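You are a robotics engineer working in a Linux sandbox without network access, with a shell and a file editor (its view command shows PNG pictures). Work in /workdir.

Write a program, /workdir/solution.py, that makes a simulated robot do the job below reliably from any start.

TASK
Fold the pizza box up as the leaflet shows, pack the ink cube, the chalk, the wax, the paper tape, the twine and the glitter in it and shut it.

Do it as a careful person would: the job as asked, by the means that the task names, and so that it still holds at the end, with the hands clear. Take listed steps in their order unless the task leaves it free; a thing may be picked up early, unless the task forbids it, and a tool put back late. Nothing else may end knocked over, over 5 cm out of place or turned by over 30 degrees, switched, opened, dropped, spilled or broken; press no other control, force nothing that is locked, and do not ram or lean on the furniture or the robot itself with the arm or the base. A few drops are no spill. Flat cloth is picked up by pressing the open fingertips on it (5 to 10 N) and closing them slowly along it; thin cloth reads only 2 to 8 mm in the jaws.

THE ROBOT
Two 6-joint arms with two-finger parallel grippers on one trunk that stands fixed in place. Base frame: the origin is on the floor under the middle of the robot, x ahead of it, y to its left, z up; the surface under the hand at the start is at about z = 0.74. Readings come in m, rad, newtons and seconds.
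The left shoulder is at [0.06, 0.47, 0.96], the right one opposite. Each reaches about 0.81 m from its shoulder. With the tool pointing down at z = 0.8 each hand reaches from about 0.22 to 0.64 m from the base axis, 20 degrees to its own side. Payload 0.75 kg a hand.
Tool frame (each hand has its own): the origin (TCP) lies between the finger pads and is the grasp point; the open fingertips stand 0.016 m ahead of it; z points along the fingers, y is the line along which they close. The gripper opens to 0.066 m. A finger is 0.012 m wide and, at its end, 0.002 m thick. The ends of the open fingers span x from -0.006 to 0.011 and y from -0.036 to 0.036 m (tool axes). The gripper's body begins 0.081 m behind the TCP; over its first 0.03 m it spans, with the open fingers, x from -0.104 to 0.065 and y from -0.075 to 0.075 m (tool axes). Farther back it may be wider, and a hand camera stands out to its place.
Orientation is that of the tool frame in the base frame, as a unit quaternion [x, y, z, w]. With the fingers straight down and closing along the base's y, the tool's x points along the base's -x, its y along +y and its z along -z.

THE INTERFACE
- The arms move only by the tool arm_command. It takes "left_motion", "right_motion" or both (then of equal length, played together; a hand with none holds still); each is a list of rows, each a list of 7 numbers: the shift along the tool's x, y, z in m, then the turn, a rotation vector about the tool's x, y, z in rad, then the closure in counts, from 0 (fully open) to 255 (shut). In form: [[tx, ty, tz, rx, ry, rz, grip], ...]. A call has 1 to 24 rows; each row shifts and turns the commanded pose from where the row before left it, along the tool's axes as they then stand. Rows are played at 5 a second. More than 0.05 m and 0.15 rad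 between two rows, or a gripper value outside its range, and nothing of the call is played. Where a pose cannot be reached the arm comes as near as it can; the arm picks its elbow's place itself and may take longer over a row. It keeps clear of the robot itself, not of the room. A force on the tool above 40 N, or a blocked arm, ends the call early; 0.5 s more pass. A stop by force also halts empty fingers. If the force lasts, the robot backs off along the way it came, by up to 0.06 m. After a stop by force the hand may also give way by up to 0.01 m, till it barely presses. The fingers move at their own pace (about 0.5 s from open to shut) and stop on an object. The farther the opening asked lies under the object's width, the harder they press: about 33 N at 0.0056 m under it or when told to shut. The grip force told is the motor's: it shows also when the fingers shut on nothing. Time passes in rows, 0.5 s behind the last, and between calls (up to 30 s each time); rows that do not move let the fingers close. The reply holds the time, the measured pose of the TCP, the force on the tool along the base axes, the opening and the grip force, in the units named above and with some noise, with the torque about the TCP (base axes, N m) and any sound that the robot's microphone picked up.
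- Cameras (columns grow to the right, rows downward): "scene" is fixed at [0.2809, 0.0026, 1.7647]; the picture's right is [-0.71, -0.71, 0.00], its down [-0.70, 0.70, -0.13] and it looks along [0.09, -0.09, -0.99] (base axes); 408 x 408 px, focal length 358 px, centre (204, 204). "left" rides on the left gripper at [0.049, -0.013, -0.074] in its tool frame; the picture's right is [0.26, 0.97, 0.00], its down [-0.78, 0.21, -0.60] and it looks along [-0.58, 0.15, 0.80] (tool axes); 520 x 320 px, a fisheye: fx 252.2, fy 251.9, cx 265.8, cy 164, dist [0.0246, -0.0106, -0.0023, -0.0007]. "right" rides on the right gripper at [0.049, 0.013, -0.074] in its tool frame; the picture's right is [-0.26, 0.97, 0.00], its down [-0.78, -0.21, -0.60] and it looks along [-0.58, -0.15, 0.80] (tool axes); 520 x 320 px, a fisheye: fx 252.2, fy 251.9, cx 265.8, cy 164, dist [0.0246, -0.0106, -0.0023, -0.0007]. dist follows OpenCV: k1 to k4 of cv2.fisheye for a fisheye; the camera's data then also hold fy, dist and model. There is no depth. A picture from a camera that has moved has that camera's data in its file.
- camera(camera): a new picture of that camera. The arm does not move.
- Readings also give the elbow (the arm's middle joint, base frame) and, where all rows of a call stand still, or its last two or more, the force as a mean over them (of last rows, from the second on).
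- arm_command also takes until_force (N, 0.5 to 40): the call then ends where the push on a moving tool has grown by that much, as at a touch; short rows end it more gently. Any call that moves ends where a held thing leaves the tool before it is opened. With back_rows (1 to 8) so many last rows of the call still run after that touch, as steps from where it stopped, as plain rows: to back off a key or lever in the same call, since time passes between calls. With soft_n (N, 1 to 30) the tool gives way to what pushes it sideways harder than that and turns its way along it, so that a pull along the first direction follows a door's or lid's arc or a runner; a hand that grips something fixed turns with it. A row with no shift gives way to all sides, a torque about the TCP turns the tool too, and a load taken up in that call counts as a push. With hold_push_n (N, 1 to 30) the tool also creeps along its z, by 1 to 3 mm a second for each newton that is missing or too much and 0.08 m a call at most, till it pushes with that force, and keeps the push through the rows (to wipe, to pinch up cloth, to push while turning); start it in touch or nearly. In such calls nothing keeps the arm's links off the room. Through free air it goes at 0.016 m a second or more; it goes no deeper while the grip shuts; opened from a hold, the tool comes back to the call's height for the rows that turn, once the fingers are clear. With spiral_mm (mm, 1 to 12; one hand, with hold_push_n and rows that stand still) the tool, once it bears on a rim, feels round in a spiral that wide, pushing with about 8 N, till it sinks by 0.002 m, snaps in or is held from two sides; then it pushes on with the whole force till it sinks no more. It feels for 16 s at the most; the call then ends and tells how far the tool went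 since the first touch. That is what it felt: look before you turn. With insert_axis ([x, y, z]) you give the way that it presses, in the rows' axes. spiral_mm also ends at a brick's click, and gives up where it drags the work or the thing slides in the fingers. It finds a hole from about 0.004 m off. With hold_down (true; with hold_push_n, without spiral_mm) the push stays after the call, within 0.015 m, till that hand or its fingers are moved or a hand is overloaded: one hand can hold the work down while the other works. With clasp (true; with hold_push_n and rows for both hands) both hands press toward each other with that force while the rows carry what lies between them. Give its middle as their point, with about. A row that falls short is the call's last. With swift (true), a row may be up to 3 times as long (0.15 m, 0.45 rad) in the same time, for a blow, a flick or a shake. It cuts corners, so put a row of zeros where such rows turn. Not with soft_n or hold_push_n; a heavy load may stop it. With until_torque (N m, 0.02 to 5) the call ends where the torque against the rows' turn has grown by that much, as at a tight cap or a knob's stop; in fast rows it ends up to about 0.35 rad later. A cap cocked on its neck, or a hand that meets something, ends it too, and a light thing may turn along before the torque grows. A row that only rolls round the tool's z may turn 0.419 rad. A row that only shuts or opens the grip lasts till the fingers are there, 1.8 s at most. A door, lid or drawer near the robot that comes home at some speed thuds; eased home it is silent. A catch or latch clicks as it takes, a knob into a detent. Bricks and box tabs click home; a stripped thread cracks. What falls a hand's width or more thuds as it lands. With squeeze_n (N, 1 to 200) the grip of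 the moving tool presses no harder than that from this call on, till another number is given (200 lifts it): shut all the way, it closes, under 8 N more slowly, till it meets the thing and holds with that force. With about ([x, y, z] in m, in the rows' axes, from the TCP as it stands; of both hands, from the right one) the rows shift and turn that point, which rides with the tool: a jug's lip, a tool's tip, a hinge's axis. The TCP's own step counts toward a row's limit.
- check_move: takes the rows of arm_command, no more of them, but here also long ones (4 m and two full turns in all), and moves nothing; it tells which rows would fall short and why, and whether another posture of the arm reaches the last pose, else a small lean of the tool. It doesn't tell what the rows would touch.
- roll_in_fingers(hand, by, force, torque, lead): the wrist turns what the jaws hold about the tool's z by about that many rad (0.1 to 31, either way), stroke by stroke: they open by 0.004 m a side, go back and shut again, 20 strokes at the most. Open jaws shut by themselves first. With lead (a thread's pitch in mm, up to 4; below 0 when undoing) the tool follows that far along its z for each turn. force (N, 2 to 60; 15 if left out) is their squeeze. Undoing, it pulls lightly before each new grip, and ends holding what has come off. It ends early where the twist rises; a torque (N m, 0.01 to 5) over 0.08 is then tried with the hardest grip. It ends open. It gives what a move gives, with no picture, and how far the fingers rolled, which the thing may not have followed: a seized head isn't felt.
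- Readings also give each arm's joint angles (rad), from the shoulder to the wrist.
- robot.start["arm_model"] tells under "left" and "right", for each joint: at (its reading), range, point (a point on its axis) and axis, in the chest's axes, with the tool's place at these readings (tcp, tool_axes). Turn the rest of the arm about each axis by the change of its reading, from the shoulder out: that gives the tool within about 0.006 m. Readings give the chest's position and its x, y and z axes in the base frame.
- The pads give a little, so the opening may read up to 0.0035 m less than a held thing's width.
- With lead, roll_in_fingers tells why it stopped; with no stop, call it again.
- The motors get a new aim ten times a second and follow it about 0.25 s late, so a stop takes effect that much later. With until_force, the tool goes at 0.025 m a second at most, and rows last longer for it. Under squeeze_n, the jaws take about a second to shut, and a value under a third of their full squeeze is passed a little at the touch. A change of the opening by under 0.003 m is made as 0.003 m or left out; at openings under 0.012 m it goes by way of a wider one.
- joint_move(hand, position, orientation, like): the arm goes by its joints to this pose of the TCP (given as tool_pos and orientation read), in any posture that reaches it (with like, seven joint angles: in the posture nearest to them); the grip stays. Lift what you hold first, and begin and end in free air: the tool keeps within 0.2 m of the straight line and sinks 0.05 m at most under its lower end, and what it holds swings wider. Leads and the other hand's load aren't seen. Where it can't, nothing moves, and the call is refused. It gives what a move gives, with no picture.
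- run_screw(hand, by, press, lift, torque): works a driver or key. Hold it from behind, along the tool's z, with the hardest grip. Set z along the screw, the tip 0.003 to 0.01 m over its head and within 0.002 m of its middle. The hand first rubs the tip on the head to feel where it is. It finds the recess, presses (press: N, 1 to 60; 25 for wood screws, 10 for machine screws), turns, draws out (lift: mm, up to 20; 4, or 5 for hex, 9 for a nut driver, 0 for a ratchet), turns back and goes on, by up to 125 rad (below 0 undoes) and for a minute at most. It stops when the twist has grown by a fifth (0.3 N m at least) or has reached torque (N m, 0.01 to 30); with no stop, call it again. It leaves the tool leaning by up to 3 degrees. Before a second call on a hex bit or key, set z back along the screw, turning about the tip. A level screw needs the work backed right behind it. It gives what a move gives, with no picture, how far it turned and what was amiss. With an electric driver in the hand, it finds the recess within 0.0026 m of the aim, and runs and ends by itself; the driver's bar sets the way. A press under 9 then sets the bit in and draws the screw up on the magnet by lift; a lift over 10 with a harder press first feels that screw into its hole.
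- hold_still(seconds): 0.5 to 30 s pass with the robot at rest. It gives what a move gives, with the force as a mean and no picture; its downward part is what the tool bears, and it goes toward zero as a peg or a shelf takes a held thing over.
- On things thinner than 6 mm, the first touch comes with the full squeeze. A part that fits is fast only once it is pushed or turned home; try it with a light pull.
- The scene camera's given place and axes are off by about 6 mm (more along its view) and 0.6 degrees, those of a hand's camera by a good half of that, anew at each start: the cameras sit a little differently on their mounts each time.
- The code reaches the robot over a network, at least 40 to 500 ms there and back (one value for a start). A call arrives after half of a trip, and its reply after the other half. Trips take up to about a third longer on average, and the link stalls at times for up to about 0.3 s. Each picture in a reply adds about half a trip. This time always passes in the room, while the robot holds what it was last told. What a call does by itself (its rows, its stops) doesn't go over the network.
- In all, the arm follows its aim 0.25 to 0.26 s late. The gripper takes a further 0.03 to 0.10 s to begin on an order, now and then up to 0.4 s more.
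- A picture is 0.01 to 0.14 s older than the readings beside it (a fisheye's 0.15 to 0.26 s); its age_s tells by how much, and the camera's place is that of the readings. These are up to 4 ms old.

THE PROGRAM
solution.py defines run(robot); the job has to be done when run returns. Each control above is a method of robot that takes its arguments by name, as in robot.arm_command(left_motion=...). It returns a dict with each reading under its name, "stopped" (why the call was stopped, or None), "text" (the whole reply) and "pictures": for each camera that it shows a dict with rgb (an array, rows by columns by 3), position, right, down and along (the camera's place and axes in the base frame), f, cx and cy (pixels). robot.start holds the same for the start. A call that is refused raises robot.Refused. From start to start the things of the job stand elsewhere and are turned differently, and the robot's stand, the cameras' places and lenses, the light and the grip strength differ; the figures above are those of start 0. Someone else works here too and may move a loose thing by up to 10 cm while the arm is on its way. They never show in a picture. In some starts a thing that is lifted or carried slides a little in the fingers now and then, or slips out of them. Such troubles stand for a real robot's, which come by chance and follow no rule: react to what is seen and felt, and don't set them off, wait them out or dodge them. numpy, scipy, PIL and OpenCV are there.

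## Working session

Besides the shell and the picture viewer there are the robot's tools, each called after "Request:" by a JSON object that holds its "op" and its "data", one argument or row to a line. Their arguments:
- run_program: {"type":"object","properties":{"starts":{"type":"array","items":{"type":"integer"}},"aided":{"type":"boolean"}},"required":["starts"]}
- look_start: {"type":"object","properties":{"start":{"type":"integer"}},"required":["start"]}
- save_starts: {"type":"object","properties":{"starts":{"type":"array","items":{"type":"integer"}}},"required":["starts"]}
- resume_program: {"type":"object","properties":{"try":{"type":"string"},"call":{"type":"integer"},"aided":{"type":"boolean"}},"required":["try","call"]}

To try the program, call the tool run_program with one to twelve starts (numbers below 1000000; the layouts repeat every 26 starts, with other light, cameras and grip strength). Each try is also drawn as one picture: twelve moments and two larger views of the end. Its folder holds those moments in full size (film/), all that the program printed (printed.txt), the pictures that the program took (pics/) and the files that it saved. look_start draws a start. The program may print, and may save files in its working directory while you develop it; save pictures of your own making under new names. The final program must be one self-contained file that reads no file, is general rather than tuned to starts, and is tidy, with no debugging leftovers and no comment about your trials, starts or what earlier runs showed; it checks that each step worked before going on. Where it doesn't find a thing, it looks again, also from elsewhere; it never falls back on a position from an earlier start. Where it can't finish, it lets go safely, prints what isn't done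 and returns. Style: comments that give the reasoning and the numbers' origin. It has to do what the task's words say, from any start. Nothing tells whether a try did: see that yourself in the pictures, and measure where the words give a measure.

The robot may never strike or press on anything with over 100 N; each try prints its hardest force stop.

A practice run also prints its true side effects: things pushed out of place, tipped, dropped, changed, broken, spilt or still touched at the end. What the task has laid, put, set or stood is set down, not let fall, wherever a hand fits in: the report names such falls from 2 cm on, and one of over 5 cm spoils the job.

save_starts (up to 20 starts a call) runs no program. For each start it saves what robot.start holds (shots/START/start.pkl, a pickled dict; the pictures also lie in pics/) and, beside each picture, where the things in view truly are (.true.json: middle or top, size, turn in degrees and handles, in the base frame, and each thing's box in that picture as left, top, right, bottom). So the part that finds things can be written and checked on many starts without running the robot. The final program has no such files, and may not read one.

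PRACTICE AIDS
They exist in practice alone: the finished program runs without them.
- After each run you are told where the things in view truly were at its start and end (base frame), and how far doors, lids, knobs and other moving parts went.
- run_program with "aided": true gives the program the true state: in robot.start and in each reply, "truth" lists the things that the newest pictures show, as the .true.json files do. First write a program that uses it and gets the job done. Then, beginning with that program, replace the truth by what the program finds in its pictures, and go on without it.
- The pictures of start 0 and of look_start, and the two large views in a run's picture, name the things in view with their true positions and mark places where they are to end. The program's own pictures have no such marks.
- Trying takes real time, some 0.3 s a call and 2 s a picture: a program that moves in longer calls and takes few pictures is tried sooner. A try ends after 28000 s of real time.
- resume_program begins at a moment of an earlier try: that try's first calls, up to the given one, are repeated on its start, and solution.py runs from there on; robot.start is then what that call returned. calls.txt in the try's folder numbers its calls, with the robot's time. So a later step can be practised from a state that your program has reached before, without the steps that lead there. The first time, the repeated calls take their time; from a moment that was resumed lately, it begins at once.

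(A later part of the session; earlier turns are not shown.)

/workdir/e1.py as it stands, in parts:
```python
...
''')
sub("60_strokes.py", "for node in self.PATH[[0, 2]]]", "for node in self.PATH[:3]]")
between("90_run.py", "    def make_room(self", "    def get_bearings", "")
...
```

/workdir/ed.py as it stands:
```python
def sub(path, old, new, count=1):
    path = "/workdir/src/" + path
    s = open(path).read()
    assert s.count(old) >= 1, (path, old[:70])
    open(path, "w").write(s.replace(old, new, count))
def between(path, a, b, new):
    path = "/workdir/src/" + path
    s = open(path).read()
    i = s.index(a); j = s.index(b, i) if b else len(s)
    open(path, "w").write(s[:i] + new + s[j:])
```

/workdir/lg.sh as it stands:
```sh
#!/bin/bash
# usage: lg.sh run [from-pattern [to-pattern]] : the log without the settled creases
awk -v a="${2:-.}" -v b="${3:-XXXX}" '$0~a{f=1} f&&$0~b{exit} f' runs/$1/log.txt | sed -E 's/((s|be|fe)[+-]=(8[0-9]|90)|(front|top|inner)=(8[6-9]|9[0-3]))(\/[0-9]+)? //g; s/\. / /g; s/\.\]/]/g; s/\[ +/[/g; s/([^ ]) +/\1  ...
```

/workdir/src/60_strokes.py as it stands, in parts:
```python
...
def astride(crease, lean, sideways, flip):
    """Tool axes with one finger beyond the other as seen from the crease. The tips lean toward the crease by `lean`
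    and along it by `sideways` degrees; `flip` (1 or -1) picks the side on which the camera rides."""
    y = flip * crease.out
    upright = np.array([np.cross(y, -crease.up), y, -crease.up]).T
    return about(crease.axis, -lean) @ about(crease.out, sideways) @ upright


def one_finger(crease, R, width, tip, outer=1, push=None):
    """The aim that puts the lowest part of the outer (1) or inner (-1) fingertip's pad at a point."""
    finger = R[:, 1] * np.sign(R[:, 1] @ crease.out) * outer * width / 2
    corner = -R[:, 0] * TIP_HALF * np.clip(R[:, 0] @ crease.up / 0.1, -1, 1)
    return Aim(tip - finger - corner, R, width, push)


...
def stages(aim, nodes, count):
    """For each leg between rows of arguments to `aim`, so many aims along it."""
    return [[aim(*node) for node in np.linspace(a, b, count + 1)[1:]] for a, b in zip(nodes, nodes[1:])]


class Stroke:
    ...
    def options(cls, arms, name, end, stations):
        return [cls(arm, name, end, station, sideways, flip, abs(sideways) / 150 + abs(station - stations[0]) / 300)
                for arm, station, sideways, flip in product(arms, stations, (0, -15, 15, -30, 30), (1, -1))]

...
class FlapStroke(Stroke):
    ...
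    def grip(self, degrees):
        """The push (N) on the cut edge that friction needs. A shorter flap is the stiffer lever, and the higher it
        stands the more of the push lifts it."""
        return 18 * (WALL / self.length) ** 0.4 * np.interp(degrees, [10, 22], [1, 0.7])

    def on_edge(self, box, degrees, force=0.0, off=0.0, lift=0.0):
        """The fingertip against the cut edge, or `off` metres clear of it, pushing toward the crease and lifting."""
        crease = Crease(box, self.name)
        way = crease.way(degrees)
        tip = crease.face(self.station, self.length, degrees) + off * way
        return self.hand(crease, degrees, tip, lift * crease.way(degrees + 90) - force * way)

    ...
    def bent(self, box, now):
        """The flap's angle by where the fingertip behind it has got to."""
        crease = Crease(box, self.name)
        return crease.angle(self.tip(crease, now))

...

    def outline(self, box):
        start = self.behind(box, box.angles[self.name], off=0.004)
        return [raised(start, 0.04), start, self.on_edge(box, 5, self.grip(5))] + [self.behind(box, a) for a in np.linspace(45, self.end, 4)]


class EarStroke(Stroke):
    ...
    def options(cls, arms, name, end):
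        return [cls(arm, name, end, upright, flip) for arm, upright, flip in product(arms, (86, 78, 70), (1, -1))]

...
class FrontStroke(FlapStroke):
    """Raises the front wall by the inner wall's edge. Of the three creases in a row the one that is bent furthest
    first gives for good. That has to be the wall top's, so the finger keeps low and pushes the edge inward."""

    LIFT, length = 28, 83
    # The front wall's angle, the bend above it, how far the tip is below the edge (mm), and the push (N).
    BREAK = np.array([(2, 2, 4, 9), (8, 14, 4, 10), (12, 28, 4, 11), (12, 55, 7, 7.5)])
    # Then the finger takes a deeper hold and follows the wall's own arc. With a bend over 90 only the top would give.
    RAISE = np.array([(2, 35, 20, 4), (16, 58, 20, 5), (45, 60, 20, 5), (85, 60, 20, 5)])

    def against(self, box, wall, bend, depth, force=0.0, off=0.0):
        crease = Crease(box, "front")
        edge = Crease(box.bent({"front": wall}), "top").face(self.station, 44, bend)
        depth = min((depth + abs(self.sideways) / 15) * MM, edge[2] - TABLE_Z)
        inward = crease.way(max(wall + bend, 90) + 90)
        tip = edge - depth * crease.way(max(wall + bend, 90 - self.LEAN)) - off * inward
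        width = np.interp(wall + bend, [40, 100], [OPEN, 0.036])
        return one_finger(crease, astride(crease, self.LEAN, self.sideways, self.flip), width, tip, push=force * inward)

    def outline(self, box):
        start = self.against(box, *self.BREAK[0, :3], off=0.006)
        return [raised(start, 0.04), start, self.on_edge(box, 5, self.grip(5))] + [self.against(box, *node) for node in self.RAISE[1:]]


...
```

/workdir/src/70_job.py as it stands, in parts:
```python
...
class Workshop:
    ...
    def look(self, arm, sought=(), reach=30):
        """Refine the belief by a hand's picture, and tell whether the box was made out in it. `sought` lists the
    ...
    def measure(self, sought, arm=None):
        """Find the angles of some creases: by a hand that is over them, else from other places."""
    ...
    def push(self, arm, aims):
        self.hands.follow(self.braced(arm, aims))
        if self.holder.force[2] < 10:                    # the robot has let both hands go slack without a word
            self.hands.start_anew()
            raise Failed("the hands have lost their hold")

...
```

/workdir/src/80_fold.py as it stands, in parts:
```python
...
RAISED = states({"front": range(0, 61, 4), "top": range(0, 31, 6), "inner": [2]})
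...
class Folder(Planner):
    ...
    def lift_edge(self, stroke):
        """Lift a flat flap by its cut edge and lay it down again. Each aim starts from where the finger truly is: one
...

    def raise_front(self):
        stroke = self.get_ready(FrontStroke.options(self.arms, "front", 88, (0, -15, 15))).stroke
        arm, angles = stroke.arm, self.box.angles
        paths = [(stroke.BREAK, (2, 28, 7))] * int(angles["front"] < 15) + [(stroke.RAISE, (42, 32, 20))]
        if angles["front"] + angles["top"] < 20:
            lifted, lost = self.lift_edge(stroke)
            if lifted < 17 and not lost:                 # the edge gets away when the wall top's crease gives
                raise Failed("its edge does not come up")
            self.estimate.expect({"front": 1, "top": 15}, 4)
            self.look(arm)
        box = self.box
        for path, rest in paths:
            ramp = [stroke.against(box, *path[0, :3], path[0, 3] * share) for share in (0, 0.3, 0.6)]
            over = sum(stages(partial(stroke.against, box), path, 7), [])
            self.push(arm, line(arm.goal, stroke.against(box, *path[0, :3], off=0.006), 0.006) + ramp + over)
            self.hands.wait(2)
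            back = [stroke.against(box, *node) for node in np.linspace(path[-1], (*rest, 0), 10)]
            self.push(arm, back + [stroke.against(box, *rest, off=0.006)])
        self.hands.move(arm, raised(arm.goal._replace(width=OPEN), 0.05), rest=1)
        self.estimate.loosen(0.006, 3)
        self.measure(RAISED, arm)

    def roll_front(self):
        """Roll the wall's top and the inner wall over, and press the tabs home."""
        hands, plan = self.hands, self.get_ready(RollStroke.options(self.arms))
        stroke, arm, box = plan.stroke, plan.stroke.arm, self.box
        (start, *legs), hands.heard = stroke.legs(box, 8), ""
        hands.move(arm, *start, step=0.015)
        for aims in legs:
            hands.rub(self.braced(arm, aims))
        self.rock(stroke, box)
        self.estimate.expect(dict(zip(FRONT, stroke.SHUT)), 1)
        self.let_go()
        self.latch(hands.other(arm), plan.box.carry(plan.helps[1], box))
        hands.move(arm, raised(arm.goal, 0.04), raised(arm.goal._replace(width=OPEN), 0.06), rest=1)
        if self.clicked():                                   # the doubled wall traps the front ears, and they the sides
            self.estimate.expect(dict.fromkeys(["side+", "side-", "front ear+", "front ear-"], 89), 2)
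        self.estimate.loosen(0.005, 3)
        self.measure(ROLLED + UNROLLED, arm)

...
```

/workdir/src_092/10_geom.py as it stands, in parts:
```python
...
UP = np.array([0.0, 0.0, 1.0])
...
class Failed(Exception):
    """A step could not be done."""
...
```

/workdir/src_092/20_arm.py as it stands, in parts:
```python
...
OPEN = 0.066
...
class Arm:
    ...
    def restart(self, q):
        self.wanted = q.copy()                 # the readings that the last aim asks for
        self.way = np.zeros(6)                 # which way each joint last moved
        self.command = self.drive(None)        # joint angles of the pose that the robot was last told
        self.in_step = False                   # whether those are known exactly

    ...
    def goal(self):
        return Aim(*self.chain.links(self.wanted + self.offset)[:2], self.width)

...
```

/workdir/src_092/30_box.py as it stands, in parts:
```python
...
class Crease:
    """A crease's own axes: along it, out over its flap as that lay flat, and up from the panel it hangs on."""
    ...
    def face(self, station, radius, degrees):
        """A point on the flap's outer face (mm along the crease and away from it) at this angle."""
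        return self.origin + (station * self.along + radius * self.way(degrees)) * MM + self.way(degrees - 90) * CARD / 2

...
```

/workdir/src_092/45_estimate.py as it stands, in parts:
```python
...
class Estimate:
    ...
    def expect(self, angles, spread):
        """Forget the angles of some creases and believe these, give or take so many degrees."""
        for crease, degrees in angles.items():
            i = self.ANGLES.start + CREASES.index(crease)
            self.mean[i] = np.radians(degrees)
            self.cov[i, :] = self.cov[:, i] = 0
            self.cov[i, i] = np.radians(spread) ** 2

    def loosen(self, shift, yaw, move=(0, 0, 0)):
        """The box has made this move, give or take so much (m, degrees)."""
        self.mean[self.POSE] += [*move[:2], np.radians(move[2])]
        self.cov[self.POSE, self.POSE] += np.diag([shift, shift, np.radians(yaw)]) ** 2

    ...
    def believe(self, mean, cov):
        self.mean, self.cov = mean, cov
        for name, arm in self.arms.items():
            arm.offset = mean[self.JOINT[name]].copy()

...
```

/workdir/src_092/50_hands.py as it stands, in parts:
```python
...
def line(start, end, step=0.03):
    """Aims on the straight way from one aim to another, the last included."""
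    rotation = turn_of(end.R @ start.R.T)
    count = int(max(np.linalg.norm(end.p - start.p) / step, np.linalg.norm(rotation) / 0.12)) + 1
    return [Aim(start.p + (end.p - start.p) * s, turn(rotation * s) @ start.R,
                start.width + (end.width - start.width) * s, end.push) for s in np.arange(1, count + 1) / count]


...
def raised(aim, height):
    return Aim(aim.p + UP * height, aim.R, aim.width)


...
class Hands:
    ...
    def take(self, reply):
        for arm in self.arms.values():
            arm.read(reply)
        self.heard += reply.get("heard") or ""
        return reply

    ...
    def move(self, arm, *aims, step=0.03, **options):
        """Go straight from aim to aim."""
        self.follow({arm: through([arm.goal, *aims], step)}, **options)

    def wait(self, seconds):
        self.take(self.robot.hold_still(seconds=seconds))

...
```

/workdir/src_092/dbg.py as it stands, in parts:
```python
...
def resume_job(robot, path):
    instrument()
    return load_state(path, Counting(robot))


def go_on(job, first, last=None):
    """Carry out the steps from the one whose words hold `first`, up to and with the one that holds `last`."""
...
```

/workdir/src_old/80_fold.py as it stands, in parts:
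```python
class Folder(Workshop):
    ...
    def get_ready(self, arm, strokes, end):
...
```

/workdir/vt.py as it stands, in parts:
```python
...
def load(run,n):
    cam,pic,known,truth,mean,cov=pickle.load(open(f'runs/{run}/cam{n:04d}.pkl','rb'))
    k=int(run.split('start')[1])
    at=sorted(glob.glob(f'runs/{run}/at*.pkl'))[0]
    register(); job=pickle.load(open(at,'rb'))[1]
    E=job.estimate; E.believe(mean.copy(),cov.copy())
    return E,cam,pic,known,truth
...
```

```bash
cd /workdir && ./lg.sh 093_start44 "roll the front wall" "fold the .* wing" | cut -c1-170
```

```text
== [243] t=597 cpu=56 roll the front wall over and lock it
 [244] let_go r [78 -12 50] lag [2 -1 2] F [7 6 -7] o 0 | front=50 top=22 [2.6 0 -0.8]
[244] slide [344 -50 -49] by [30 -75 48] bow 0
 [247] travel r [1 -89 78] lag [1 -0 3] F [1 2 5] o 66 | front=50 top=22 [2.6 0 -0.8]
[249] look r True 0.81 err [1.3 -0.9 -0.9] front=50/51 top=22/19 inner=1/4 0.1s
 [250] slide r [1 -91 28] lag [1 -2 3] F [0 1 2] o 30 | front=50 top=22 [1.3 -0.9 -0.9]
 [251] slide r [2 -90 27] lag [2 -1 2] F [2 2 6] o 2 | front=50 top=22 [2.3 -0.9 -0.9]
 [252] slide r [145 -87 28] lag [3 -2 2] F [-7 -6 2] o 2 | front=50 top=21 [-28.7 76.1 -48.9]
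 [253] slide r [1 -93 28] lag [1 -4 3] F [-7 -6 2] o 30 | front=50 top=21 [2.6 2 -0.8]
 [254] slide r [2 -92 78] lag [2 -3 2] F [0 -0 -8] o 66 | front=50 top=21 [2.6 2 -0.8]
[255] look r True 0.86 err [0.8 -0.3 -0.9] front=50/51 top=21/19 inner=1/4 0.2s
[255] slide [372 -127 -1] by [0 45 -16] bow 0
 [256] travel r [1 -91 78] lag [1 -1 3] F [10 8 -4] o 66 | front=50 top=21 [0.8 -0.3 -0.9]
[258] look r True 0.86 err [0.6 -0.7 -1 ] front=50/51 top=21/19 inner=1/4 0.2s
 [259] slide r [2 -91 28] lag [2 -2 3] F [3 2 5] o 30 | front=50 top=21 [0.6 -0.7 -1 ]
 [260] slide r [1 -93 27] lag [1 -3 2] F [-1 -1 3] o 2 | front=50 top=21 [0.6 1.3 -1 ]
 [261] slide r [-24 -43 28] lag [2 -2 2] F [-6 -7 4] o 2 | front=50 top=21 [0.6 -44.7 15 ]
 [262] slide r [2 -91 28] lag [2 -1 2] F [-5 -5 3] o 30 | front=50 top=21 [0.8 0.7 -0.9]
 [263] slide r [1 -91 79] lag [1 -1 3] F [1 -1 -8] o 66 | front=50 top=21 [0.8 0.7 -0.9]
[264] look r True 0.57 err [0.6 -1.5 -0.8] front=50/51 top=21/19 inner=1/4 0.3s
[264] plan front left 1.33 st=55 sw=15 flip=1 up= end=90 [372 -85 -17] [array([10., -30., 5]), array([-47., -11., 42])] 24.4s
 [266] travel r [16 -60 62] lag [2 -2 3] F [2 2 4] o 0 | front=50 top=21 [0.6 -1.5 -0.8]
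[267] look r True 0.93 err [0.6 -1.3 -0.7] front=50/51 top=21/19 inner=1/4 0.2s
 [268] hold r [10 -32 6] lag [0 -2 0] F [-9 -8 11] o 0 | front=50 top=21 [0.6 -1.3 -0.7]
 [269] hold r [10 -32 5] lag [-0 -0 -0] F [7 7 18] o 0 | front=50 top=21 [0.6 -1.3 -0.7]
 [271] travel l [-125 48 103] lag [-2 -2 0] F [-4 9 2] o 0 | front=50 top=21 [0.6 -1.3 -0.7]
[273] look l True 0.93 err [0.5 -1.4 -0.7] front=50/50 top=21/19 inner=1/4 0.2s
 [274] roll_front l [-126 49 61] lag [-2 -1 -1] F [0 -1 3] o 0 | front=50 top=21 [0.5 -1.4 -0.7]
 [275] roll_front l [-73 51 75] lag [2 1 -0] F [6 -12 -4] o 0 r [10 -33 5] lag [-0 -1 -0] F [5 5 24] o 0 | front=76 top=26 inner=2 [0.5 -1.4 -0.7]
 [276] roll_front l [-63 54 54] lag [3 4 -1] F [0 -2 8] o 50 r [10 -33 5] lag [-0 -1 -1] F [0 2 22] o 0 | top=45 inner=9 fe+=97 fe-=96 [0.5 -0.4 -0.7]
 [277] roll_front l [-58 54 44] lag [1 4 -4] F [-5 9 7] o 50 r [10 -33 5] lag [-0 -1 -1] F [3 3 23] o 0 | top=61 inner=11 fe+=101 fe-=101 [0.5 -0.4 -0.7]
 [278] roll_front l [-57 54 35] lag [-0 4 -4] F [-6 10 10] o 53 r [10 -33 5] lag [-0 -1 -1] F [2 2 24] o 0 | top=62 inner=25 fe+=102 fe-=102 [0.5 -0.4 -0.7]
 [279] roll_front l [-55 51 25] lag [-0 1 -2] F [-4 7 10] o 53 r [10 -33 5] lag [-0 -1 -1] F [3 4 26] o 0 | top=54 inner=53 fe+=99 fe-=99 [0.5 -0.4 -0.7]
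 [280] roll_front l [-59 51 14] lag [-4 1 -5] F [-5 9 6] o 48 r [10 -33 5] lag [-0 -1 -1] F [1 5 24] o 0 | top=58 inner=74 fe+=94 fe-=94 [0.5 -0.4 -0.7]
 [281] roll_front l [-61 50 13] lag [-4 0 -4] F [-4 10 6] o 39 r [10 -33 5] lag [-0 -1 -1] F [-2 1 26] o 0 | top=64 inner=82 [0.5 -0.4 -0.7]
 [282] roll_front l [-60 50 13] lag [-0 -0 -1] F [-5 10 6] o 31 r [10 -33 5] lag [-0 -1 -0] F [-2 2 27] o 0 | top=64 [0.5 -0.4 -0.7]
 [283] rock l [-58 49 18] lag [3 -1 3] F [-9 11 3] o 36 | top=62 [0.5 -0.4 -0.7]
 [284] rock l [-66 48 19] lag [-4 -2 5] F [-0 3 10] o 12 | top=68 inner=112 [-0.5 0.6 -0.7]
 [285] rock l [-65 48 20] lag [4 -2 2] F [14 -21 -7] o 10 | top=60 inner=119 [-0.5 0.6 -0.7]
 [286] rock l [-65 48 20] lag [4 -2 2] F [13 -19 -7] o 9 | top=60 inner=120 [-0.5 0.6 -0.7]
 [287] rock l [-64 48 20] lag [3 -2 2] F [14 -19 -8] o 8 | top=60 inner=120 [-0.5 0.6 -0.7]
 [288] rock l [-64 48 20] lag [2 -2 2] F [12 -18 -7] o 8 | top=60 inner=120 [-0.5 0.6 -0.7]
 [289] rock l [-64 48 20] lag [2 -2 2] F [11 -17 -6] o 8 | top=59 inner=120 [-0.5 0.6 -0.7]
 [291] rock l [-64 48 20] lag [1 -2 2] F [-3 4 4] o 8 | top=60 inner=120 [-0.5 0.6 -0.7]
 [292] let_go r [18 -62 60] lag [4 -2 1] F [7 6 -7] o 0 | top=60 inner=119 [-0.5 0.6 -0.7]
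 [296] travel r [-47 -14 64] lag [-1 -3 2] F [-2 -6 4] o 0 | top=61 inner=119 [-1.5 1.6 -0.7]
 [297] latch r [-47 -14 41] lag [-0 -3 -1] F [-3 -7 8] o 0 | top=61 inner=119 [-1.5 1.6 -0.7]
 [298] latch r [-47 -14 41] lag [0 -0 -0] F [3 8 7] o 0 | top=61 inner=119 [-1.5 1.6 -0.7]
 [299] latch r [-47 -15 41] lag [0 -1 -0] F [2 8 10] o 0 | top=61 inner=118 [-1.5 1.6 -0.7]
 [300] latch r [-47 -15 41] lag [0 -1 -0] F [1 6 16] o 0 | top=61 inner=118 [-1.5 1.6 -0.7]
 [301] latch r [-47 -15 40] lag [0 -1 -1] F [1 10 22] o 0 | top=61 inner=118 [-1.5 1.6 -0.7]
 [302] latch r [-47 -15 40] lag [0 -2 -1] F [-0 6 25] o 0 | top=62 inner=118 [-1.5 1.6 -0.7]
 [303] latch r [-47 -16 40] lag [0 -2 -1] F [0 8 27] o 0 | top=63 inner=117 [-1.5 1.6 -0.7]
 [304] latch l [-62 49 19] lag [3 -0 1] F [-2 2 3] o 20 | top=75 [-1.5 3.6 -0.7]
 [305] latch r [-44 -17 39] lag [3 -3 -2] F [0 6 25] o 0 | top=76 [-1.5 3.6 -0.7]
 [306] latch r [-64 -41 92] lag [1 -2 0] F [4 7 -8] o 0 | top=62 inner=96 [1.5 1.6 -1.7]
 [307] roll_front l [-63 50 81] lag [2 1 3] F [-1 0 -6] o 66 | front=53 top=42 inner=71 [8.5 -2.4 -1.7]
[308] look l ['front', 'top', 'inner'] True 0.61 err [1 -1.6 -0.8] front=53/47 top=42/61 inner=71/30 1.5s
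PRINT roll the front wall over and lock it: not as it should be yet
[308] WITHDRAW 
 [309] withdraw l [-53 52 86] lag [1 -1 4] F [-2 1 -5] o 66 | front=53 top=42 inner=71 [1 -1.6 -0.8]
 [312] withdraw r [-58 -42 93] lag [-0 -2 1] F [2 8 -7] o 0 | front=53 top=42 inner=71 [1 -1.6 -0.8]
[320] survey [363 -82 -16] 0.96 [0 -0.2 -0.9] boards 2 leaflet [[650.0, -362.0], [650.0, 145.0]] ink c:0.94/4 chalk:0.94/5 wax:0.82/3 paper:0.96/5 twine:0.95/4 glitt:0.96
[322] look r ['front', 'top', 'inner'] True 0.85 err [0.9 -0.5 -1 ] front=53/55 top=42/28 inner=71/30 1.9s
[322] slide [364 -82 -16] by [0 -60 16] bow 0
 [323] travel r [2 -92 77] lag [2 -3 2] F [2 1 4] o 66 | front=53 top=42 inner=71 [0.9 -0.5 -1 ]
[325] look r True 0.67 err [0.8 -0.7 -1 ] front=53/55 top=42/28 inner=71/30 0.3s
 [326] slide r [2 -93 26] lag [2 -3 1] F [-0 -1 3] o 30 | front=53 top=42 inner=71 [0.8 -0.7 -1 ]
 [327] slide r [1 -93 26] lag [1 -4 1] F [-1 -2 3] o 2 | front=53 top=42 inner=71 [1.8 2.3 -1 ]
 [328] slide r [43 -145 28] lag [2 -2 2] F [8 6 -6] o 2 | front=53 top=42 inner=71 [-1.2 60.3 -16 ]
 [329] slide r [1 -92 28] lag [1 -3 2] F [9 4 -5] o 30 | front=52 top=42 inner=71 [-1.1 0.5 -0 ]
 [330] slide r [1 -93 77] lag [1 -4 2] F [-1 -1 -7] o 66 | front=52 top=42 inner=71 [-1.1 0.5 -0 ]
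[331] look r True 0.58 err [-0.7 -2.5 -0.4] front=52/55 top=42/28 inner=71/30 0.3s
[331] plan front left 2.38 st=55 sw=25 flip=-1 up= end=90 [364 -145 -0] [array([35., -30., 4]), array([-47., -41., 42])] 36.0s
 [333] travel r [32 -47 66] lag [1 -2 3] F [2 1 5] o 0 | front=52 top=42 inner=71 [-0.7 -2.5 -0.4]
[334] look r True 0.56 err [-0.4 -2.4 -0.3] front=52/55 top=42/28 inner=71/30 0.3s
 [335] hold r [35 -31 5] lag [0 -1 0] F [-4 -3 8] o 0 | front=52 inner=71 [-0.4 -2.4 -0.3]
 [336] hold r [35 -31 4] lag [-0 -0 -0] F [6 6 19] o 0 | front=52 inner=71 [-0.4 -2.4 -0.3]
[340] look l True 0.90 err [-1 -2 -0.2] top=42/29 inner=71/30 0.3s
 [341] roll_front l [-100 51 75] lag [-1 1 -3] F [-0 -2 4] o 0 | front=52 top=42 inner=71 [-1 -2 -0.2]
 [342] roll_front l [-66 54 66] lag [8 4 -3] F [2 -2 5] o 21 r [35 -31 4] lag [-0 -1 -1] F [1 1 22] o 0 | front=52 top=42 inner=71 [-1 -2 -0.2]
 [343] roll_front l [-61 54 54] lag [5 4 -2] F [-2 2 9] o 49 r [35 -32 4] lag [-0 -1 -0] F [1 1 21] o 0 | front=50 top=45 inner=73 [-1 -1 -0.2]
 [344] roll_front l [-61 48 54] lag [-0 -2 5] F [-10 16 18] o 49 r [35 -32 4] lag [-0 -1 -1] F [4 3 24] o 0 | front=47 top=49 inner=69 [-1 -1 -0.2]
 [345] roll_front l [-59 45 53] lag [-2 -6 14] F [-11 22 26] o 54 r [36 -33 4] lag [1 -2 -1] F [1 1 27] o 0 | front=43 top=59 inner=61 [-1 0 -0.2]
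 !! call 346 arm_command stopped: stopped in row 4 (left hand): the force on the tool passed its limit at 40 N (the readings are from after the stop); the commanded pose 
PRINT roll the front wall over and lock it: stopped in row 4 (left hand): the force on the tool passed its limit at 40 N (the readings are from after the stop)
[346] WITHDRAW 
 [347] withdraw l [-68 41 45] lag [2 1 2] F [2 -11 -5] o 66 | front=22 top=51 inner=79 [-2 2 -1.2]
 [348] withdraw l [-69 53 104] lag [9 4 4] F [5 -14 -5] o 66 | top=42 inner=71 [-2 2 -1.2]
 [349] withdraw l [-69 54 104] lag [9 5 4] F [4 -11 -5] o 66 | top=42 inner=71 [-2 2 -1.2]
 [350] withdraw r [37 -34 5] lag [0 0 0] F [-1 -1 1] o 0 | top=42 inner=71 [-3 2 -1.2]
 [351] withdraw r [35 -39 61] lag [-1 -0 -3] F [-0 -0 -8] o 0 | front=33 top=42 inner=71 [-2 2 -1.2]
 [352] withdraw r [35 -40 96] lag [-0 -1 -4] F [-0 0 -8] o 0 | front=33 top=42 inner=71 [-2 2 -1.2]
[360] survey [365 -148 0] 0.98 [-1.2 -0.5 -0.8] boards 2 leaflet [[650.0, -362.0], [650.0, 145.0]] ink c:0.93/4 chalk:0.93/4 wax:0.82/4 paper:0.96/5 twine:0.95/4 glitt:0.
[362] look r ['front', 'top', 'inner'] True 0.84 err [-4.8 -0.7 -0.9] front=33/41 top=42/61 inner=71/51 2.3s
[362] plan front left 1.89 st=55 sw=25 flip=-1 up= end=90 [361 -148 0] [array([10., -30., 5]), array([-47., -41., 42])] 18.0s
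 [364] travel r [3 -57 59] lag [-0 1 1] F [2 1 5] o 0 | front=33 top=42 inner=71 [-4.8 -0.7 -0.9]
[365] look r True 0.89 err [-2.3 -0.9 -0.7] front=33/37 top=42/59 inner=71/48 0.3s
 [366] hold r [10 -27 6] lag [-0 3 1] F [-5 -2 9] o 0 | front=33 top=42 inner=71 [-3.3 -1.9 -0.7]
 [367] hold r [10 -27 6] lag [-0 -0 -0] F [2 0 20] o 0 | front=33 top=42 inner=71 [-3.3 -1.9 -0.7]
 [369] travel l [-85 61 90] lag [-2 -2 2] F [-4 10 3] o 66 | front=33 top=42 inner=71 [-3.3 -1.9 -0.7]
[371] look l True 0.96 err [-3.1 -2 -0.7] front=33/36 top=42/60 inner=71/49 0.4s
 [372] roll_front l [-85 64 47] lag [-2 1 -1] F [-0 0 4] o 66 | front=33 top=42 inner=71 [-3.1 -2 -0.7]
 [373] roll_front l [-72 51 24] lag [-0 1 1] F [-3 10 4] o 66 r [9 -27 6] lag [-0 -0 -1] F [-1 0 22] o 0 | front=33 top=42 inner=71 [-3.1 -2 -0.7]
 [374] roll_front l [-55 52 38] lag [3 1 -2] F [-0 -1 -8] o 66 r [9 -27 6] lag [-0 -0 -0] F [0 1 21] o 0 | front=56 top=42 inner=71 [-3.1 -2 -0.7]
 [375] roll_front l [-41 51 44] lag [0 1 -2] F [-9 14 2] o 66 r [9 -27 6] lag [-0 -0 -0] F [4 -0 24] o 0 | front=85 top=42 inner=71 [-3.1 -2 -0.7]
 [376] roll_front l [-41 52 47] lag [2 1 -2] F [1 -17 -8] o 66 r [9 -27 6] lag [-0 -0 -0] F [3 1 24] o 0 | top=41 inner=71 fe-=91 [-3.1 -2 -0.7]
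 [377] roll_front l [-43 52 50] lag [2 2 -1] F [-0 -11 -8] o 66 r [9 -27 6] lag [-0 -0 -0] F [4 0 23] o 0 | top=41 inner=71 fe-=91 [-3.1 -2 -0.7]
 [378] roll_front l [-46 53 48] lag [3 2 -0] F [-4 0 3] o 56 r [9 -27 6] lag [-0 -0 -0] F [5 2 23] o 0 | top=41 inner=71 fe+=92 fe-=93 [-3.1 -2 -0.7]
 [379] roll_front l [-51 53 44] lag [3 2 -1] F [-4 -2 4] o 44 r [9 -27 6] lag [-0 -0 -0] F [5 2 22] o 0 | top=41 inner=71 fe+=93 fe-=93 [-3.1 -2 -0.7]
 [380] roll_front l [-58 53 31] lag [-5 3 -11] F [-6 12 3] o 44 r [9 -27 6] lag [-0 -0 -0] F [1 1 25] o 0 | front=65 top=42 inner=71 [-3.1 -2 -0.7]
 [381] roll_front l [-59 54 17] lag [-7 3 -13] F [-5 11 4] o 44 r [9 -27 6] lag [-0 -0 -0] F [1 3 22] o 0 | front=53 top=42 inner=71 [-3.1 -2 -0.7]
 [382] roll_front l [-65 53 10] lag [-13 2 -12] F [-2 6 6] o 40 r [9 -28 6] lag [-0 -0 -1] F [-1 1 24] o 0 | front=47 top=42 inner=71 [-3.1 -2 -0.7]
 !! call 383 arm_command stopped: stopped in row 5 (left hand): the held thing left the tool; the commanded pose is now the measured one
 [384] roll_front l [-78 47 6] lag [-21 -4 -9] F [-8 12 3] o 27 r [10 -27 6] lag [-0 -0 -1] F [-3 -0 28] o 0 | front=46 top=34 inner=62 [-3.1 -2 -0.7]
 [385] rock l [-68 48 13] lag [-7 -2 -3] F [-10 11 3] o 36 | front=68 top=34 inner=61 [-3.1 -2 -0.7]
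 !! call 386 arm_command stopped: stopped in row 2 (right hand): the force on the tool passed its limit at 40 N (the readings are from after the stop); the commanded pose
PRINT roll the front wall over and lock it: stopped in row 2 (right hand): the force on the tool passed its limit at 40 N (the readings are from after the stop)
[386] WITHDRAW 
 [387] withdraw l [-67 48 15] lag [-0 0 -0] F [2 -2 -1] o 22 | front=67 top=27 inner=54 s+=79 [-12.1 -1 0.3]
 [388] withdraw l [-65 57 68] lag [-3 1 -4] F [10 -17 -5] o 22 | front=50 top=27 inner=54 fe+=78 [-13.1 -4 1.3]
 [389] withdraw l [-64 57 97] lag [-2 1 -3] F [1 -2 -6] o 22 | front=49 top=27 inner=54 fe+=78 [-13.1 -4 1.3]
 [390] withdraw r [10 -26 7] lag [-0 1 -0] F [-3 -3 4] o 0 | front=49 top=27 inner=54 fe+=78 [-13.1 -4 1.3]
 [391] withdraw r [6 -35 61] lag [-2 1 -3] F [7 6 -7] o 0 | front=49 top=27 inner=54 s+=73 fe+=78 [-13.1 -4 1.3]
 [392] withdraw r [7 -35 97] lag [-1 0 -3] F [0 -1 -7] o 0 | front=49 top=27 inner=54 s+=73 fe+=78 [-13.1 -4 1.3]
[398] watch: MOVED [376 -145 -2] [-1.4 -0.5 -0.9]
[399] survey [376 -145 -2] 0.98 [-1.4 -0.6 -0.9] boards 2 leaflet [[650.0, -365.0], [650.0, 145.0]] ink c:0.94/5 chalk:0.94/4 wax:0.82/3 paper:0.96/4 twine:0.95/4 glitt:0
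[401] look r ['front', 'top', 'inner'] True 0.92 err [-0.4 -0.3 -0.9] front=49/50 top=27/30 inner=54/52 s+=73/74 fe+=78/87 2.4s
[401] slide [377 -144 -2] by [0 30 0] bow 0
 [403] travel r [1 -90 76] lag [1 0 0] F [-8 -4 1] o 66 | front=49 top=27 inner=54 fe+=78 [-0.4 -0.3 -0.9]
[405] look r True 0.91 err [-0.5 -0.7 -0.9] front=49/50 top=27/29 inner=54/51 fe+=78/87 0.3s
 [406] slide r [0 -90 25] lag [0 -0 -1] F [3 2 4] o 30 | front=49 top=27 inner=54 fe+=78 [-0.5 -0.7 -0.9]
 [407] slide r [-0 -91 24] lag [-0 -1 -1] F [-1 1 3] o 2 | front=49 top=27 inner=54 fe+=78 [-0.5 0.3 -0.9]
 [408] slide r [-2 -61 25] lag [-1 -1 -0] F [-8 -5 3] o 2 | front=49 top=27 inner=54 fe+=78 [-0.5 -29.7 0.1]
 [409] slide r [-1 -91 25] lag [-1 -1 -0] F [-4 -4 3] o 30 | front=49 top=27 inner=54 fe+=78 [-0.4 0.7 0.1]
 [410] slide r [-1 -90 74] lag [-1 -0 -1] F [-1 1 -7] o 66 | front=49 top=27 inner=54 fe+=78 [-0.4 0.7 0.1]
[411] look r True 0.53 err [0 -2.2 -0.2] front=49/50 top=27/29 inner=54/51 fe+=78/87 0.3s
[411] plan front left 1.66 st=55 sw=25 flip=-1 up= end=90 [377 -117 -2] [array([35., -30., 5]), array([-45., -46., 42])] 22.6s
 [413] travel r [31 -58 58] lag [2 -0 0] F [3 1 5] o 0 | front=49 top=27 inner=54 [0 -2.2 -0.2]
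[414] look r True 0.70 err [0 -2.2 -0.1] front=49/50 top=27/29 inner=54/52 0.3s
 [415] hold r [37 -30 6] lag [2 0 1] F [-8 -5 13] o 0 | front=49 top=27 inner=54 [-1 -3.2 -0.1]
 [416] hold r [37 -30 6] lag [-0 -0 -0] F [2 2 21] o 0 | front=49 top=27 inner=54 [-1 -2.2 -0.1]
 [417] travel l [-80 61 97] lag [-2 -2 1] F [-3 8 4] o 66 | front=49 top=27 inner=54 fe+=78 [-1 -2.2 -0.1]
[419] look l True 0.98 err [-1.2 -1.8 -0.1] front=49/50 top=27/30 inner=54/51 fe+=78/80 0.3s
 [420] roll_front l [-80 62 55] lag [-1 -1 -1] F [1 -3 3] o 66 | front=49 top=27 inner=54 fe+=78 [-1.2 -1.8 -0.1]
 [421] roll_front l [-70 53 37] lag [-0 -0 1] F [-3 10 5] o 66 r [37 -30 6] lag [-0 -0 -0] F [-1 1 23] o 0 | front=49 top=27 inner=54 s+=73 fe+=78 [-1.2 -1.8 -0.1]
 [422] roll_front l [-67 50 32] lag [0 0 0] F [-4 8 5] o 66 r [37 -30 6] lag [-0 -0 -0] F [-2 -0 23] o 0 | front=49 top=27 inner=54 s+=73 fe+=78 [-1.2 -1.8 -0.1]
 [423] roll_front l [-52 51 41] lag [2 1 -1] F [-1 -2 -8] o 66 r [37 -30 6] lag [-0 -0 -0] F [3 0 23] o 0 | front=65 top=27 inner=54 s+=73 [-1.2 -1.8 -0.1]
 [424] roll_front l [-41 51 45] lag [0 1 -2] F [-10 13 2] o 66 r [37 -30 6] lag [-0 -0 -0] F [5 1 22] o 0 | top=27 inner=54 s+=74 fe+=94 [-1.2 -1.8 -0.1]
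 [425] roll_front l [-41 51 48] lag [2 1 -1] F [1 -13 -7] o 66 r [37 -30 6] lag [-0 -0 -0] F [5 1 24] o 0 | top=27 inner=54 s+=74 fe+=98 [-1.2 -1.8 -0.1]
 [426] roll_front l [-43 51 50] lag [2 1 -1] F [1 -9 -6] o 66 r [37 -30 6] lag [0 -0 -1] F [5 1 24] o 0 | top=27 inner=54 s+=74 fe+=98 [-1.2 -1.8 -0.1]
 [427] roll_front l [-47 52 47] lag [2 2 -1] F [-4 1 2] o 55 r [37 -30 6] lag [0 -0 -0] F [3 1 25] o 0 | top=27 inner=54 s+=74 fe+=96 [-1.2 -2.8 -0.1]
 [428] roll_front l [-50 53 44] lag [3 2 -1] F [-3 -2 5] o 44 r [37 -30 6] lag [0 -0 -0] F [4 0 25] o 0 | top=27 inner=54 s+=75 fe+=97 [-1.2 -2.8 -0.1]
 [429] roll_front l [-50 52 37] lag [2 2 -4] F [-4 9 6] o 44 r [37 -30 6] lag [0 -0 -0] F [2 2 24] o 0 | top=27 inner=70 s+=76 fe+=94 [-2.2 -2.8 -0.1]
 [430] roll_front l [-48 52 30] lag [3 1 0] F [-5 12 13] o 45 r [37 -30 6] lag [0 -0 -0] F [3 2 24] o 0 | top=22 inner=82 s+=78 fe+=99 [-1.2 -2.8 -0.1]
 [431] roll_front l [-56 51 17] lag [-3 1 -4] F [-2 9 9] o 40 r [37 -30 6] lag [0 -1 -0] F [-2 2 24] o 0 | top=36 inner=99 [-1.2 -2.8 -0.1]
 [432] roll_front l [-56 51 17] lag [-1 1 -1] F [-4 13 9] o 34 r [37 -30 6] lag [0 -1 -1] F [-2 1 24] o 0 | top=42 inner=101 [-1.2 -2.8 -0.1]
 [433] roll_front l [-56 50 16] lag [2 0 1] F [-0 6 7] o 26 r [37 -30 6] lag [0 -1 -1] F [-1 0 25] o 0 | top=47 inner=103 [-1.2 -1.8 -0.1]
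 [434] rock l [-56 51 17] lag [6 1 2] F [-0 1 3] o 35 | top=41 inner=102 [-1.2 -1.8 -0.1]
 [435] rock l [-64 49 17] lag [-3 -1 2] F [-10 14 7] o 12 | top=58 inner=121 [-2.2 -1.8 -0.1]
 [436] rock l [-64 50 18] lag [5 -0 -0] F [16 -22 -13] o 10 | top=58 inner=121 [-2.2 -1.8 -0.1]
 [437] rock l [-63 51 18] lag [5 0 -1] F [14 -22 -12] o 9 | top=59 inner=120 [-1.2 -2.8 -0.1]
 [438] rock l [-63 51 18] lag [4 1 -0] F [14 -19 -10] o 8 | top=59 inner=120 [-1.2 -2.8 0.9]
 [439] rock l [-63 51 18] lag [4 1 -1] F [12 -20 -10] o 8 | top=59 inner=120 [-1.2 -2.8 0.9]
 [440] rock l [-63 51 18] lag [3 1 -1] F [13 -17 -8] o 8 | top=59 inner=120 [-1.2 -2.8 0.9]
 [442] rock l [-63 51 18] lag [2 1 -1] F [-4 7 1] o 9 | top=59 inner=120 [-1.2 -2.8 0.9]
 [443] let_go r [32 -57 59] lag [1 0 0] F [8 7 -7] o 0 | top=60 inner=119 [-1.2 -2.8 0.9]
 [446] travel r [-45 -45 60] lag [-0 1 -2] F [-4 -4 6] o 0 | top=60 inner=119 [-2.2 -1.8 0.9]
 [447] latch r [-45 -47 41] lag [-0 -1 -1] F [-4 -6 9] o 0 | top=60 inner=119 [-2.2 -2.8 0.9]
 [448] latch r [-45 -47 41] lag [0 0 -0] F [-1 1 14] o 0 | top=60 inner=119 [-2.2 -2.8 -0.1]
 [449] latch r [-45 -47 40] lag [0 -0 -0] F [-2 2 16] o 0 | top=61 inner=118 [-2.2 -2.8 -0.1]
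 [450] latch r [-45 -47 40] lag [0 -0 -1] F [-2 2 20] o 0 | top=64 inner=115 [-2.2 -2.8 -0.1]
 [451] latch r [-45 -47 40] lag [0 -0 -1] F [1 3 24] o 0 | top=66 inner=114 [-2.2 -2.8 -0.1]
 [452] latch r [-45 -47 39] lag [-0 -0 -2] F [-2 4 26] o 0 | top=71 inner=109 [-2.2 -1.8 -0.1]
 [453] latch r [-45 -47 39] lag [0 -1 -2] F [-0 6 32] o 0 | top=73 inner=107 [-2.2 -1.8 -0.1]
 [454] latch r [-46 -48 38] lag [-0 -1 -2] F [-2 4 31] o 0 | top=78 inner=103 [-1.2 -1.8 -0.1]
 !! call 455 heard click, click
 [455] latch l [-63 50 18] lag [1 -0 -1] F [-1 2 1] o 20 | top=82 inner=96 [-1.2 -0.8 -0.1]
 [456] latch r [-45 -48 38] lag [1 -2 -3] F [-1 4 22] o 0 | top=84 inner=95 [-1.2 -0.8 -0.1]
 [457] latch r [-70 -68 89] lag [-1 -1 -2] F [4 7 -8] o 0 | top=84 inner=95 [-1.2 -0.8 -0.1]
 [458] roll_front l [-62 50 81] lag [2 -1 2] F [3 -6 -5] o 66 | top=84 inner=95 [-1.2 -0.8 -0.1]
[459] look l ['front', 'top', 'inner'] True 0.98 err [0.6 -2.2 -0.6] top=84/89 inner=95/89 2.3s
```

```bash
cd /workdir && cat > /tmp/e.py <<'E'
from ed import *
# --- nip
sub('60_strokes.py','''    first gives for good. That has to be the wall top's, so the finger keeps low and pushes the edge inward."""''',
'''    first gives for good. That has to be the wall top's, so the finger keeps low and pushes the edge inward; the jaws
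    then take the inner wall and press the front wall back on the table."""''')
sub('60_strokes.py','''    # Then the finger takes a deeper hold''','''    NIPPED = 72                                      # degrees between the table and the inner wall in the jaws
    # Then the finger takes a deeper hold''')
sub('60_strokes.py','''    def outline(self, box):
        start = self.against(box, *self.BREAK[0, :3], off=0.006)
        return [raised(start, 0.04), start, self.on_edge(box, 5, self.grip(5))] + [self.against(box, *node) for node in self.RAISE[1:]]''',
'''    def nip(self, box, wall, width, down=0.0):
        """The jaws on the outer half of the inner wall."""
        crease = Crease(box, "front")
        tip = Crease(box.bent({"front": wall}), "top").face(self.station, 26, self.NIPPED - wall)
        R = astride(crease, 90 - self.NIPPED, self.sideways, self.flip)
        return one_finger(crease, R, width, tip, push=-4 * crease.out - down * UP)

    def outline(self, box):
        start = self.against(box, *self.BREAK[0, :3], off=0.006)
        return ([raised(start, 0.04), start, self.on_edge(box, 5, self.grip(5)), self.nip(box, 2, 0.0)]
                + [self.against(box, *node) for node in self.RAISE[1:]])''')
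between('80_fold.py','''    def raise_front(self):''','''    def roll_front(self):''','''    def raise_front(self):
        stroke = self.get_ready(FrontStroke.options(self.arms, "front", 88, (0, -15, 15))).stroke
        hands, arm, angles = self.hands, stroke.arm, self.box.angles
        if angles["front"] + angles["top"] < 20:
            lifted, lost = self.lift_edge(stroke)
            if lifted < 17 and not lost:                 # the edge gets away when the wall top's crease gives
                raise Failed("its edge does not come up")
            self.estimate.expect({"front": 1, "top": 15}, 4)
            self.look(arm)
        box = self.box
        against = partial(stroke.against, box)

        def push_over(path):
            ramp = [against(*path[0, :3], path[0, 3] * share) for share in (0, 0.3, 0.6)]
            self.push(arm, line(arm.goal, against(*path[0, :3], off=0.006), 0.006) + ramp + sum(stages(against, path, 7), []))

        def ease_back(node, rest):
            hands.wait(2)
            back = [against(*node) for node in np.linspace(node, (*rest, 0), 10)]
            self.push(arm, line(arm.goal, back[0], 0.004) + back[1:] + [against(*rest, off=0.006)])

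        if angles["front"] < 15:
            push_over(stroke.BREAK)
            self.push(arm, line(arm.goal, stroke.nip(box, 20, 0.004), 0.004) + [stroke.nip(box, 20, 0.0)] * 3)
            if arm.opening < 0.0005:
                raise Failed("the fingers missed it")
            self.push(arm, [stroke.nip(box, wall, 0.0, (20 - wall) / 5) for wall in np.linspace(20, 2, 6)])
            ease_back((2, stroke.NIPPED, 18, 3), (2, 28, 7))
        push_over(stroke.RAISE)
        ease_back(stroke.RAISE[-1], (42, 32, 20))
        hands.move(arm, raised(arm.goal._replace(width=OPEN), 0.05), rest=1)
        self.estimate.loosen(0.006, 3)
        self.measure(RAISED, arm)

''')
E
python3 /tmp/e.py; cat > ex/t2.py <<'E'


def run(robot):
    import json
    P = json.load(open("/workdir/ex/par.json"))
    d = "/workdir/runs/" + P["run"]
    job = resume_job(robot, f"{d}/at{P['at']:04d}.pkl")
    H, E = job.hands, job.estimate
    job.__dict__.setdefault("limp", False)
    if P.get("cam"):
        cam, pic, known, truth, mean, cov = pickle.load(open(f"{d}/cam{P['cam']:04d}.pkl", "rb"))
        E.believe(mean, cov)
        H.take(robot.start)
        job.holder = None
        for arm in job.arms:
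            arm.restart(arm.q); arm.width = OPEN if arm.opening > 0.03 else 0.0
    exec(P.get("code", ""))
    job.TRIES = P.get("tries", 2)
    go_on(job, P["first"], P.get("last"))
E
cat > par.sh <<'E'
#!/bin/bash
# usage: par.sh run at cam first last code tries
python3 - "$@" <<'P'
import sys,json
a=sys.argv[1:]+['']*7
json.dump(dict(run=a[0],at=int(a[1]),cam=int(a[2]),first=a[3],last=a[4] or None,code=a[5],tries=int(a[6] or 2)),open('/workdir/ex/par.json','w'))
P
./mk.sh ex/t2.py
E
chmod +x par.sh; ls runs/093_start41/at*; ./par.sh 093_start41 186 0 "raise the front" "raise the front"; cat src/30_box.py | sed -n 1,60p
```

```text
runs/093_start41/at0000.pkl
runs/093_start41/at0027.pkl
runs/093_start41/at0061.pkl
runs/093_start41/at0100.pkl
runs/093_start41/at0118.pkl
runs/093_start41/at0145.pkl
runs/093_start41/at0169.pkl
runs/093_start41/at0186.pkl
runs/093_start41/at0234.pkl


# ---------------------------------------------------------------- the box

# The blank in its own frame (mm): origin in the middle of the floor panel, x toward the lid, y to the left.
# Measured from pictures of the flat blank. "+" is the left part of a pair, "-" the right one.
CARD = 3 * MM
HALF_X, HALF_Y, WALL = 69.0, 86.5, 39.0


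def _both(half):
    return half + _mirror(half)


def _mirror(outline):
    return [(x, -y) for x, y in outline[::-1]]


def _panels():
    """Name: (parent, a point of the crease, its axis, outline)."""
    panels = {"floor": (None, None, None, _both([(-69, 86.5), (69, 86.5)])),
              "front": ("floor", (-69, 0), (0, 1), _both([(-108, 86), (-69, 86)])),
              "top": ("front", (-108, 0), (0, 1), _both([(-115, 84), (-108, 84)])),
              "inner": ("top", (-115, 0), (0, 1),
                        _both([(-152, 31), (-155, 33), (-155, 63), (-152, 65), (-152, 81), (-115, 84)])),
              "back": ("floor", (69, 0), (0, -1), _both([(69, 86), (108, 86)])),
              "lid": ("back", (108, 0), (0, -1), _both([(108, 82.5), (237, 82.5)])),
              "flap": ("lid", (237, 0), (0, -1), _both([(237, 76), (268, 66)]))}
    for sign, mark, shape in ((1, "+", list), (-1, "-", _mirror)):
        panels["side" + mark] = ("floor", (0, sign * 86.5), (sign, 0),
                                 shape([(-65.5, 86.5), (65.5, 86.5), (65.5, 125.5), (-65.5, 125.5)]))
        panels["front ear" + mark] = ("side" + mark, (-65.5, 0), (0, 1),
                                      shape([(-65.5, 90), (-65.5, 124), (-94, 124), (-116, 114), (-116, 90)]))
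        panels["back ear" + mark] = ("side" + mark, (65.5, 0), (0, -1),
                                     shape([(65.5, 90), (112.5, 90), (112.5, 114), (93, 124), (65.5, 124)]))
        panels["wing" + mark] = ("lid", (0, sign * 82.5), (sign, 0),
                                 shape([(115, 82.5), (230, 82.5), (218, 113.5), (150, 113.5), (131, 102), (120, 92)]))
    return panels


PANELS = _panels()
NAMES = list(PANELS)
CREASES = NAMES[1:]
LABEL = _both([(146.5, 49.6), (198.3, 49.6)])           # white, on the outside of the lid


def panel_frames(angles):
    """Where each panel lies in the box frame (z = 0 in the middle of the floor's card) at these crease angles."""
    frames = {"floor": (np.eye(3), np.zeros(3))}
    for name in CREASES:
        parent, point, axis, _ = PANELS[name]
        r = turn(np.radians(angles[name]) * np.array([*axis, 0.0]))
        c = np.array([*point, 0.0]) * MM
        R, t = frames[parent]
        frames[name] = (R @ r, t + R @ (c - r @ c))
    return frames


def _along_outline(outline, step, phase):
    """Points on an outline and its direction there."""
```

Request:
{"op": "resume_program", "data": {
  "try": "093_start41",
  "call": 186,
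  "aided": true
}}

```text
start 41: the program ran to its end; ended at 537 s after 49 calls; force stops 0; side effects: kit box is still touched; picture: runs/094_start41/film.png
truly, at the start (base frame, m): pizza box middle [0.378, -0.116, 0.741], turned -109.0 degrees; ink cube middle [0.296, 0.113, 0.757], turned -100.0 degrees; pizza box inside top [0.38, -0.117, 0.743], turned -109.0 degrees; chalk middle [0.371, 0.106, 0.757], turned -95.0 degrees; wax middle [0.446, 0.099, 0.757], turned -90.0 degrees; paper tape middle [0.352, -0.314, 0.757], turned -128.0 degrees; twine middle [0.415, -0.355, 0.757], turned -123.0 degrees; glitter middle [0.478, -0.396, 0.757], turned -118.0 degrees; first narrow board middle [0.371, 0.106, 0.744], turned -95.0 degrees; pizza box left front ear middle [0.328, 0.014, 0.741], turned to 0.0 degrees (shut 90.0, open 0.0); pizza box left side middle [0.413, -0.016, 0.741], turned to 0.0 degrees (shut 90.0, open 0.0); pizza box front wall middle [0.294, -0.087, 0.741], turned to -0.0 degrees (shut 90.0, open 0.0); pizza box wall top middle [0.273, -0.079, 0.741], turned to -0.0 degrees (shut 90.0, open 0.0); second narrow board middle [0.415, -0.355, 0.744], turned -123.0 degrees; pizza box inner wall middle [0.252, -0.072, 0.741], turned to 0.0 degrees (shut 90.0, open 0.0); pizza box right side middle [0.343, -0.216, 0.741], turned to 0.0 degrees (shut 90.0, open 0.0)
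truly, at the end (base frame, m): pizza box middle [0.379, -0.103, 0.741], turned -126.0 degrees; ink cube middle [0.296, 0.113, 0.757], turned -100.0 degrees; pizza box inside top [0.38, -0.104, 0.743], turned -126.0 degrees; chalk middle [0.371, 0.106, 0.757], turned -95.0 degrees; wax middle [0.446, 0.099, 0.757], turned -90.0 degrees; paper tape middle [0.352, -0.314, 0.757], turned -128.0 degrees; twine middle [0.415, -0.355, 0.757], turned -123.0 degrees; glitter middle [0.478, -0.396, 0.757], turned -118.0 degrees; pizza box back wall middle [0.451, -0.155, 0.741], turned to 0.2 degrees (shut 90.0, open 0.0); pizza box left back ear middle [0.476, -0.085, 0.767], turned to 84.8 degrees (shut 90.0, open 0.0); pizza box inner wall middle [0.296, -0.043, 0.797], turned to 12.1 degrees (shut 90.0, open 0.0); pizza box right back ear middle [0.393, -0.199, 0.766], turned to 84.1 degrees (shut 90.0, open 0.0); pizza box wall top middle [0.302, -0.048, 0.776], turned to 5.2 degrees (shut 90.0, open 0.0); pizza box left side middle [0.433, -0.028, 0.76], turned to 72.2 degrees (shut 90.0, open 0.0); pizza box front wall middle [0.313, -0.056, 0.757], turned to 52.9 degrees (shut 90.0, open 0.0); pizza box left front ear middle [0.365, -0.007, 0.767], turned to 84.9 degrees (shut 90.0, open 0.0)
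truly, parts that move: pizza box left front ear turns from 90 (shut) to 0 (open) degrees: 0 at the start, -28.4 to 151.2 on the way, 84.9 at the end; pizza box left side turns from 90 (shut) to 0 (open) degrees: 0 at the start, 0 to 146.7 on the way, 72.2 at the end; pizza box front wall turns from 90 (shut) to 0 (open) degrees: -0 at the start, -0 to 98.2 on the way, 52.9 at the end; pizza box wall top turns from 90 (shut) to 0 (open) degrees: -0 at the start, -0 to 16.7 on the way, 5.2 at the end; pizza box inner wall turns from 90 (shut) to 0 (open) degrees: 0 at the start, 0 to 27.5 on the way, 12.1 at the end; pizza box right side turns from 90 (shut) to 0 (open) degrees: 0 at the start, 0 to 146.5 on the way, 81.9 at the end; pizza box right back ear turns from 90 (shut) to 0 (open) degrees: 0 at the start, -27.9 to 150.1 on the way, 84.1 at the end; pizza box right front ear turns from 90 (shut) to 0 (open) degrees: 0 at the start, -27.9 to 150.5 on the way, 84.6 at the end
```

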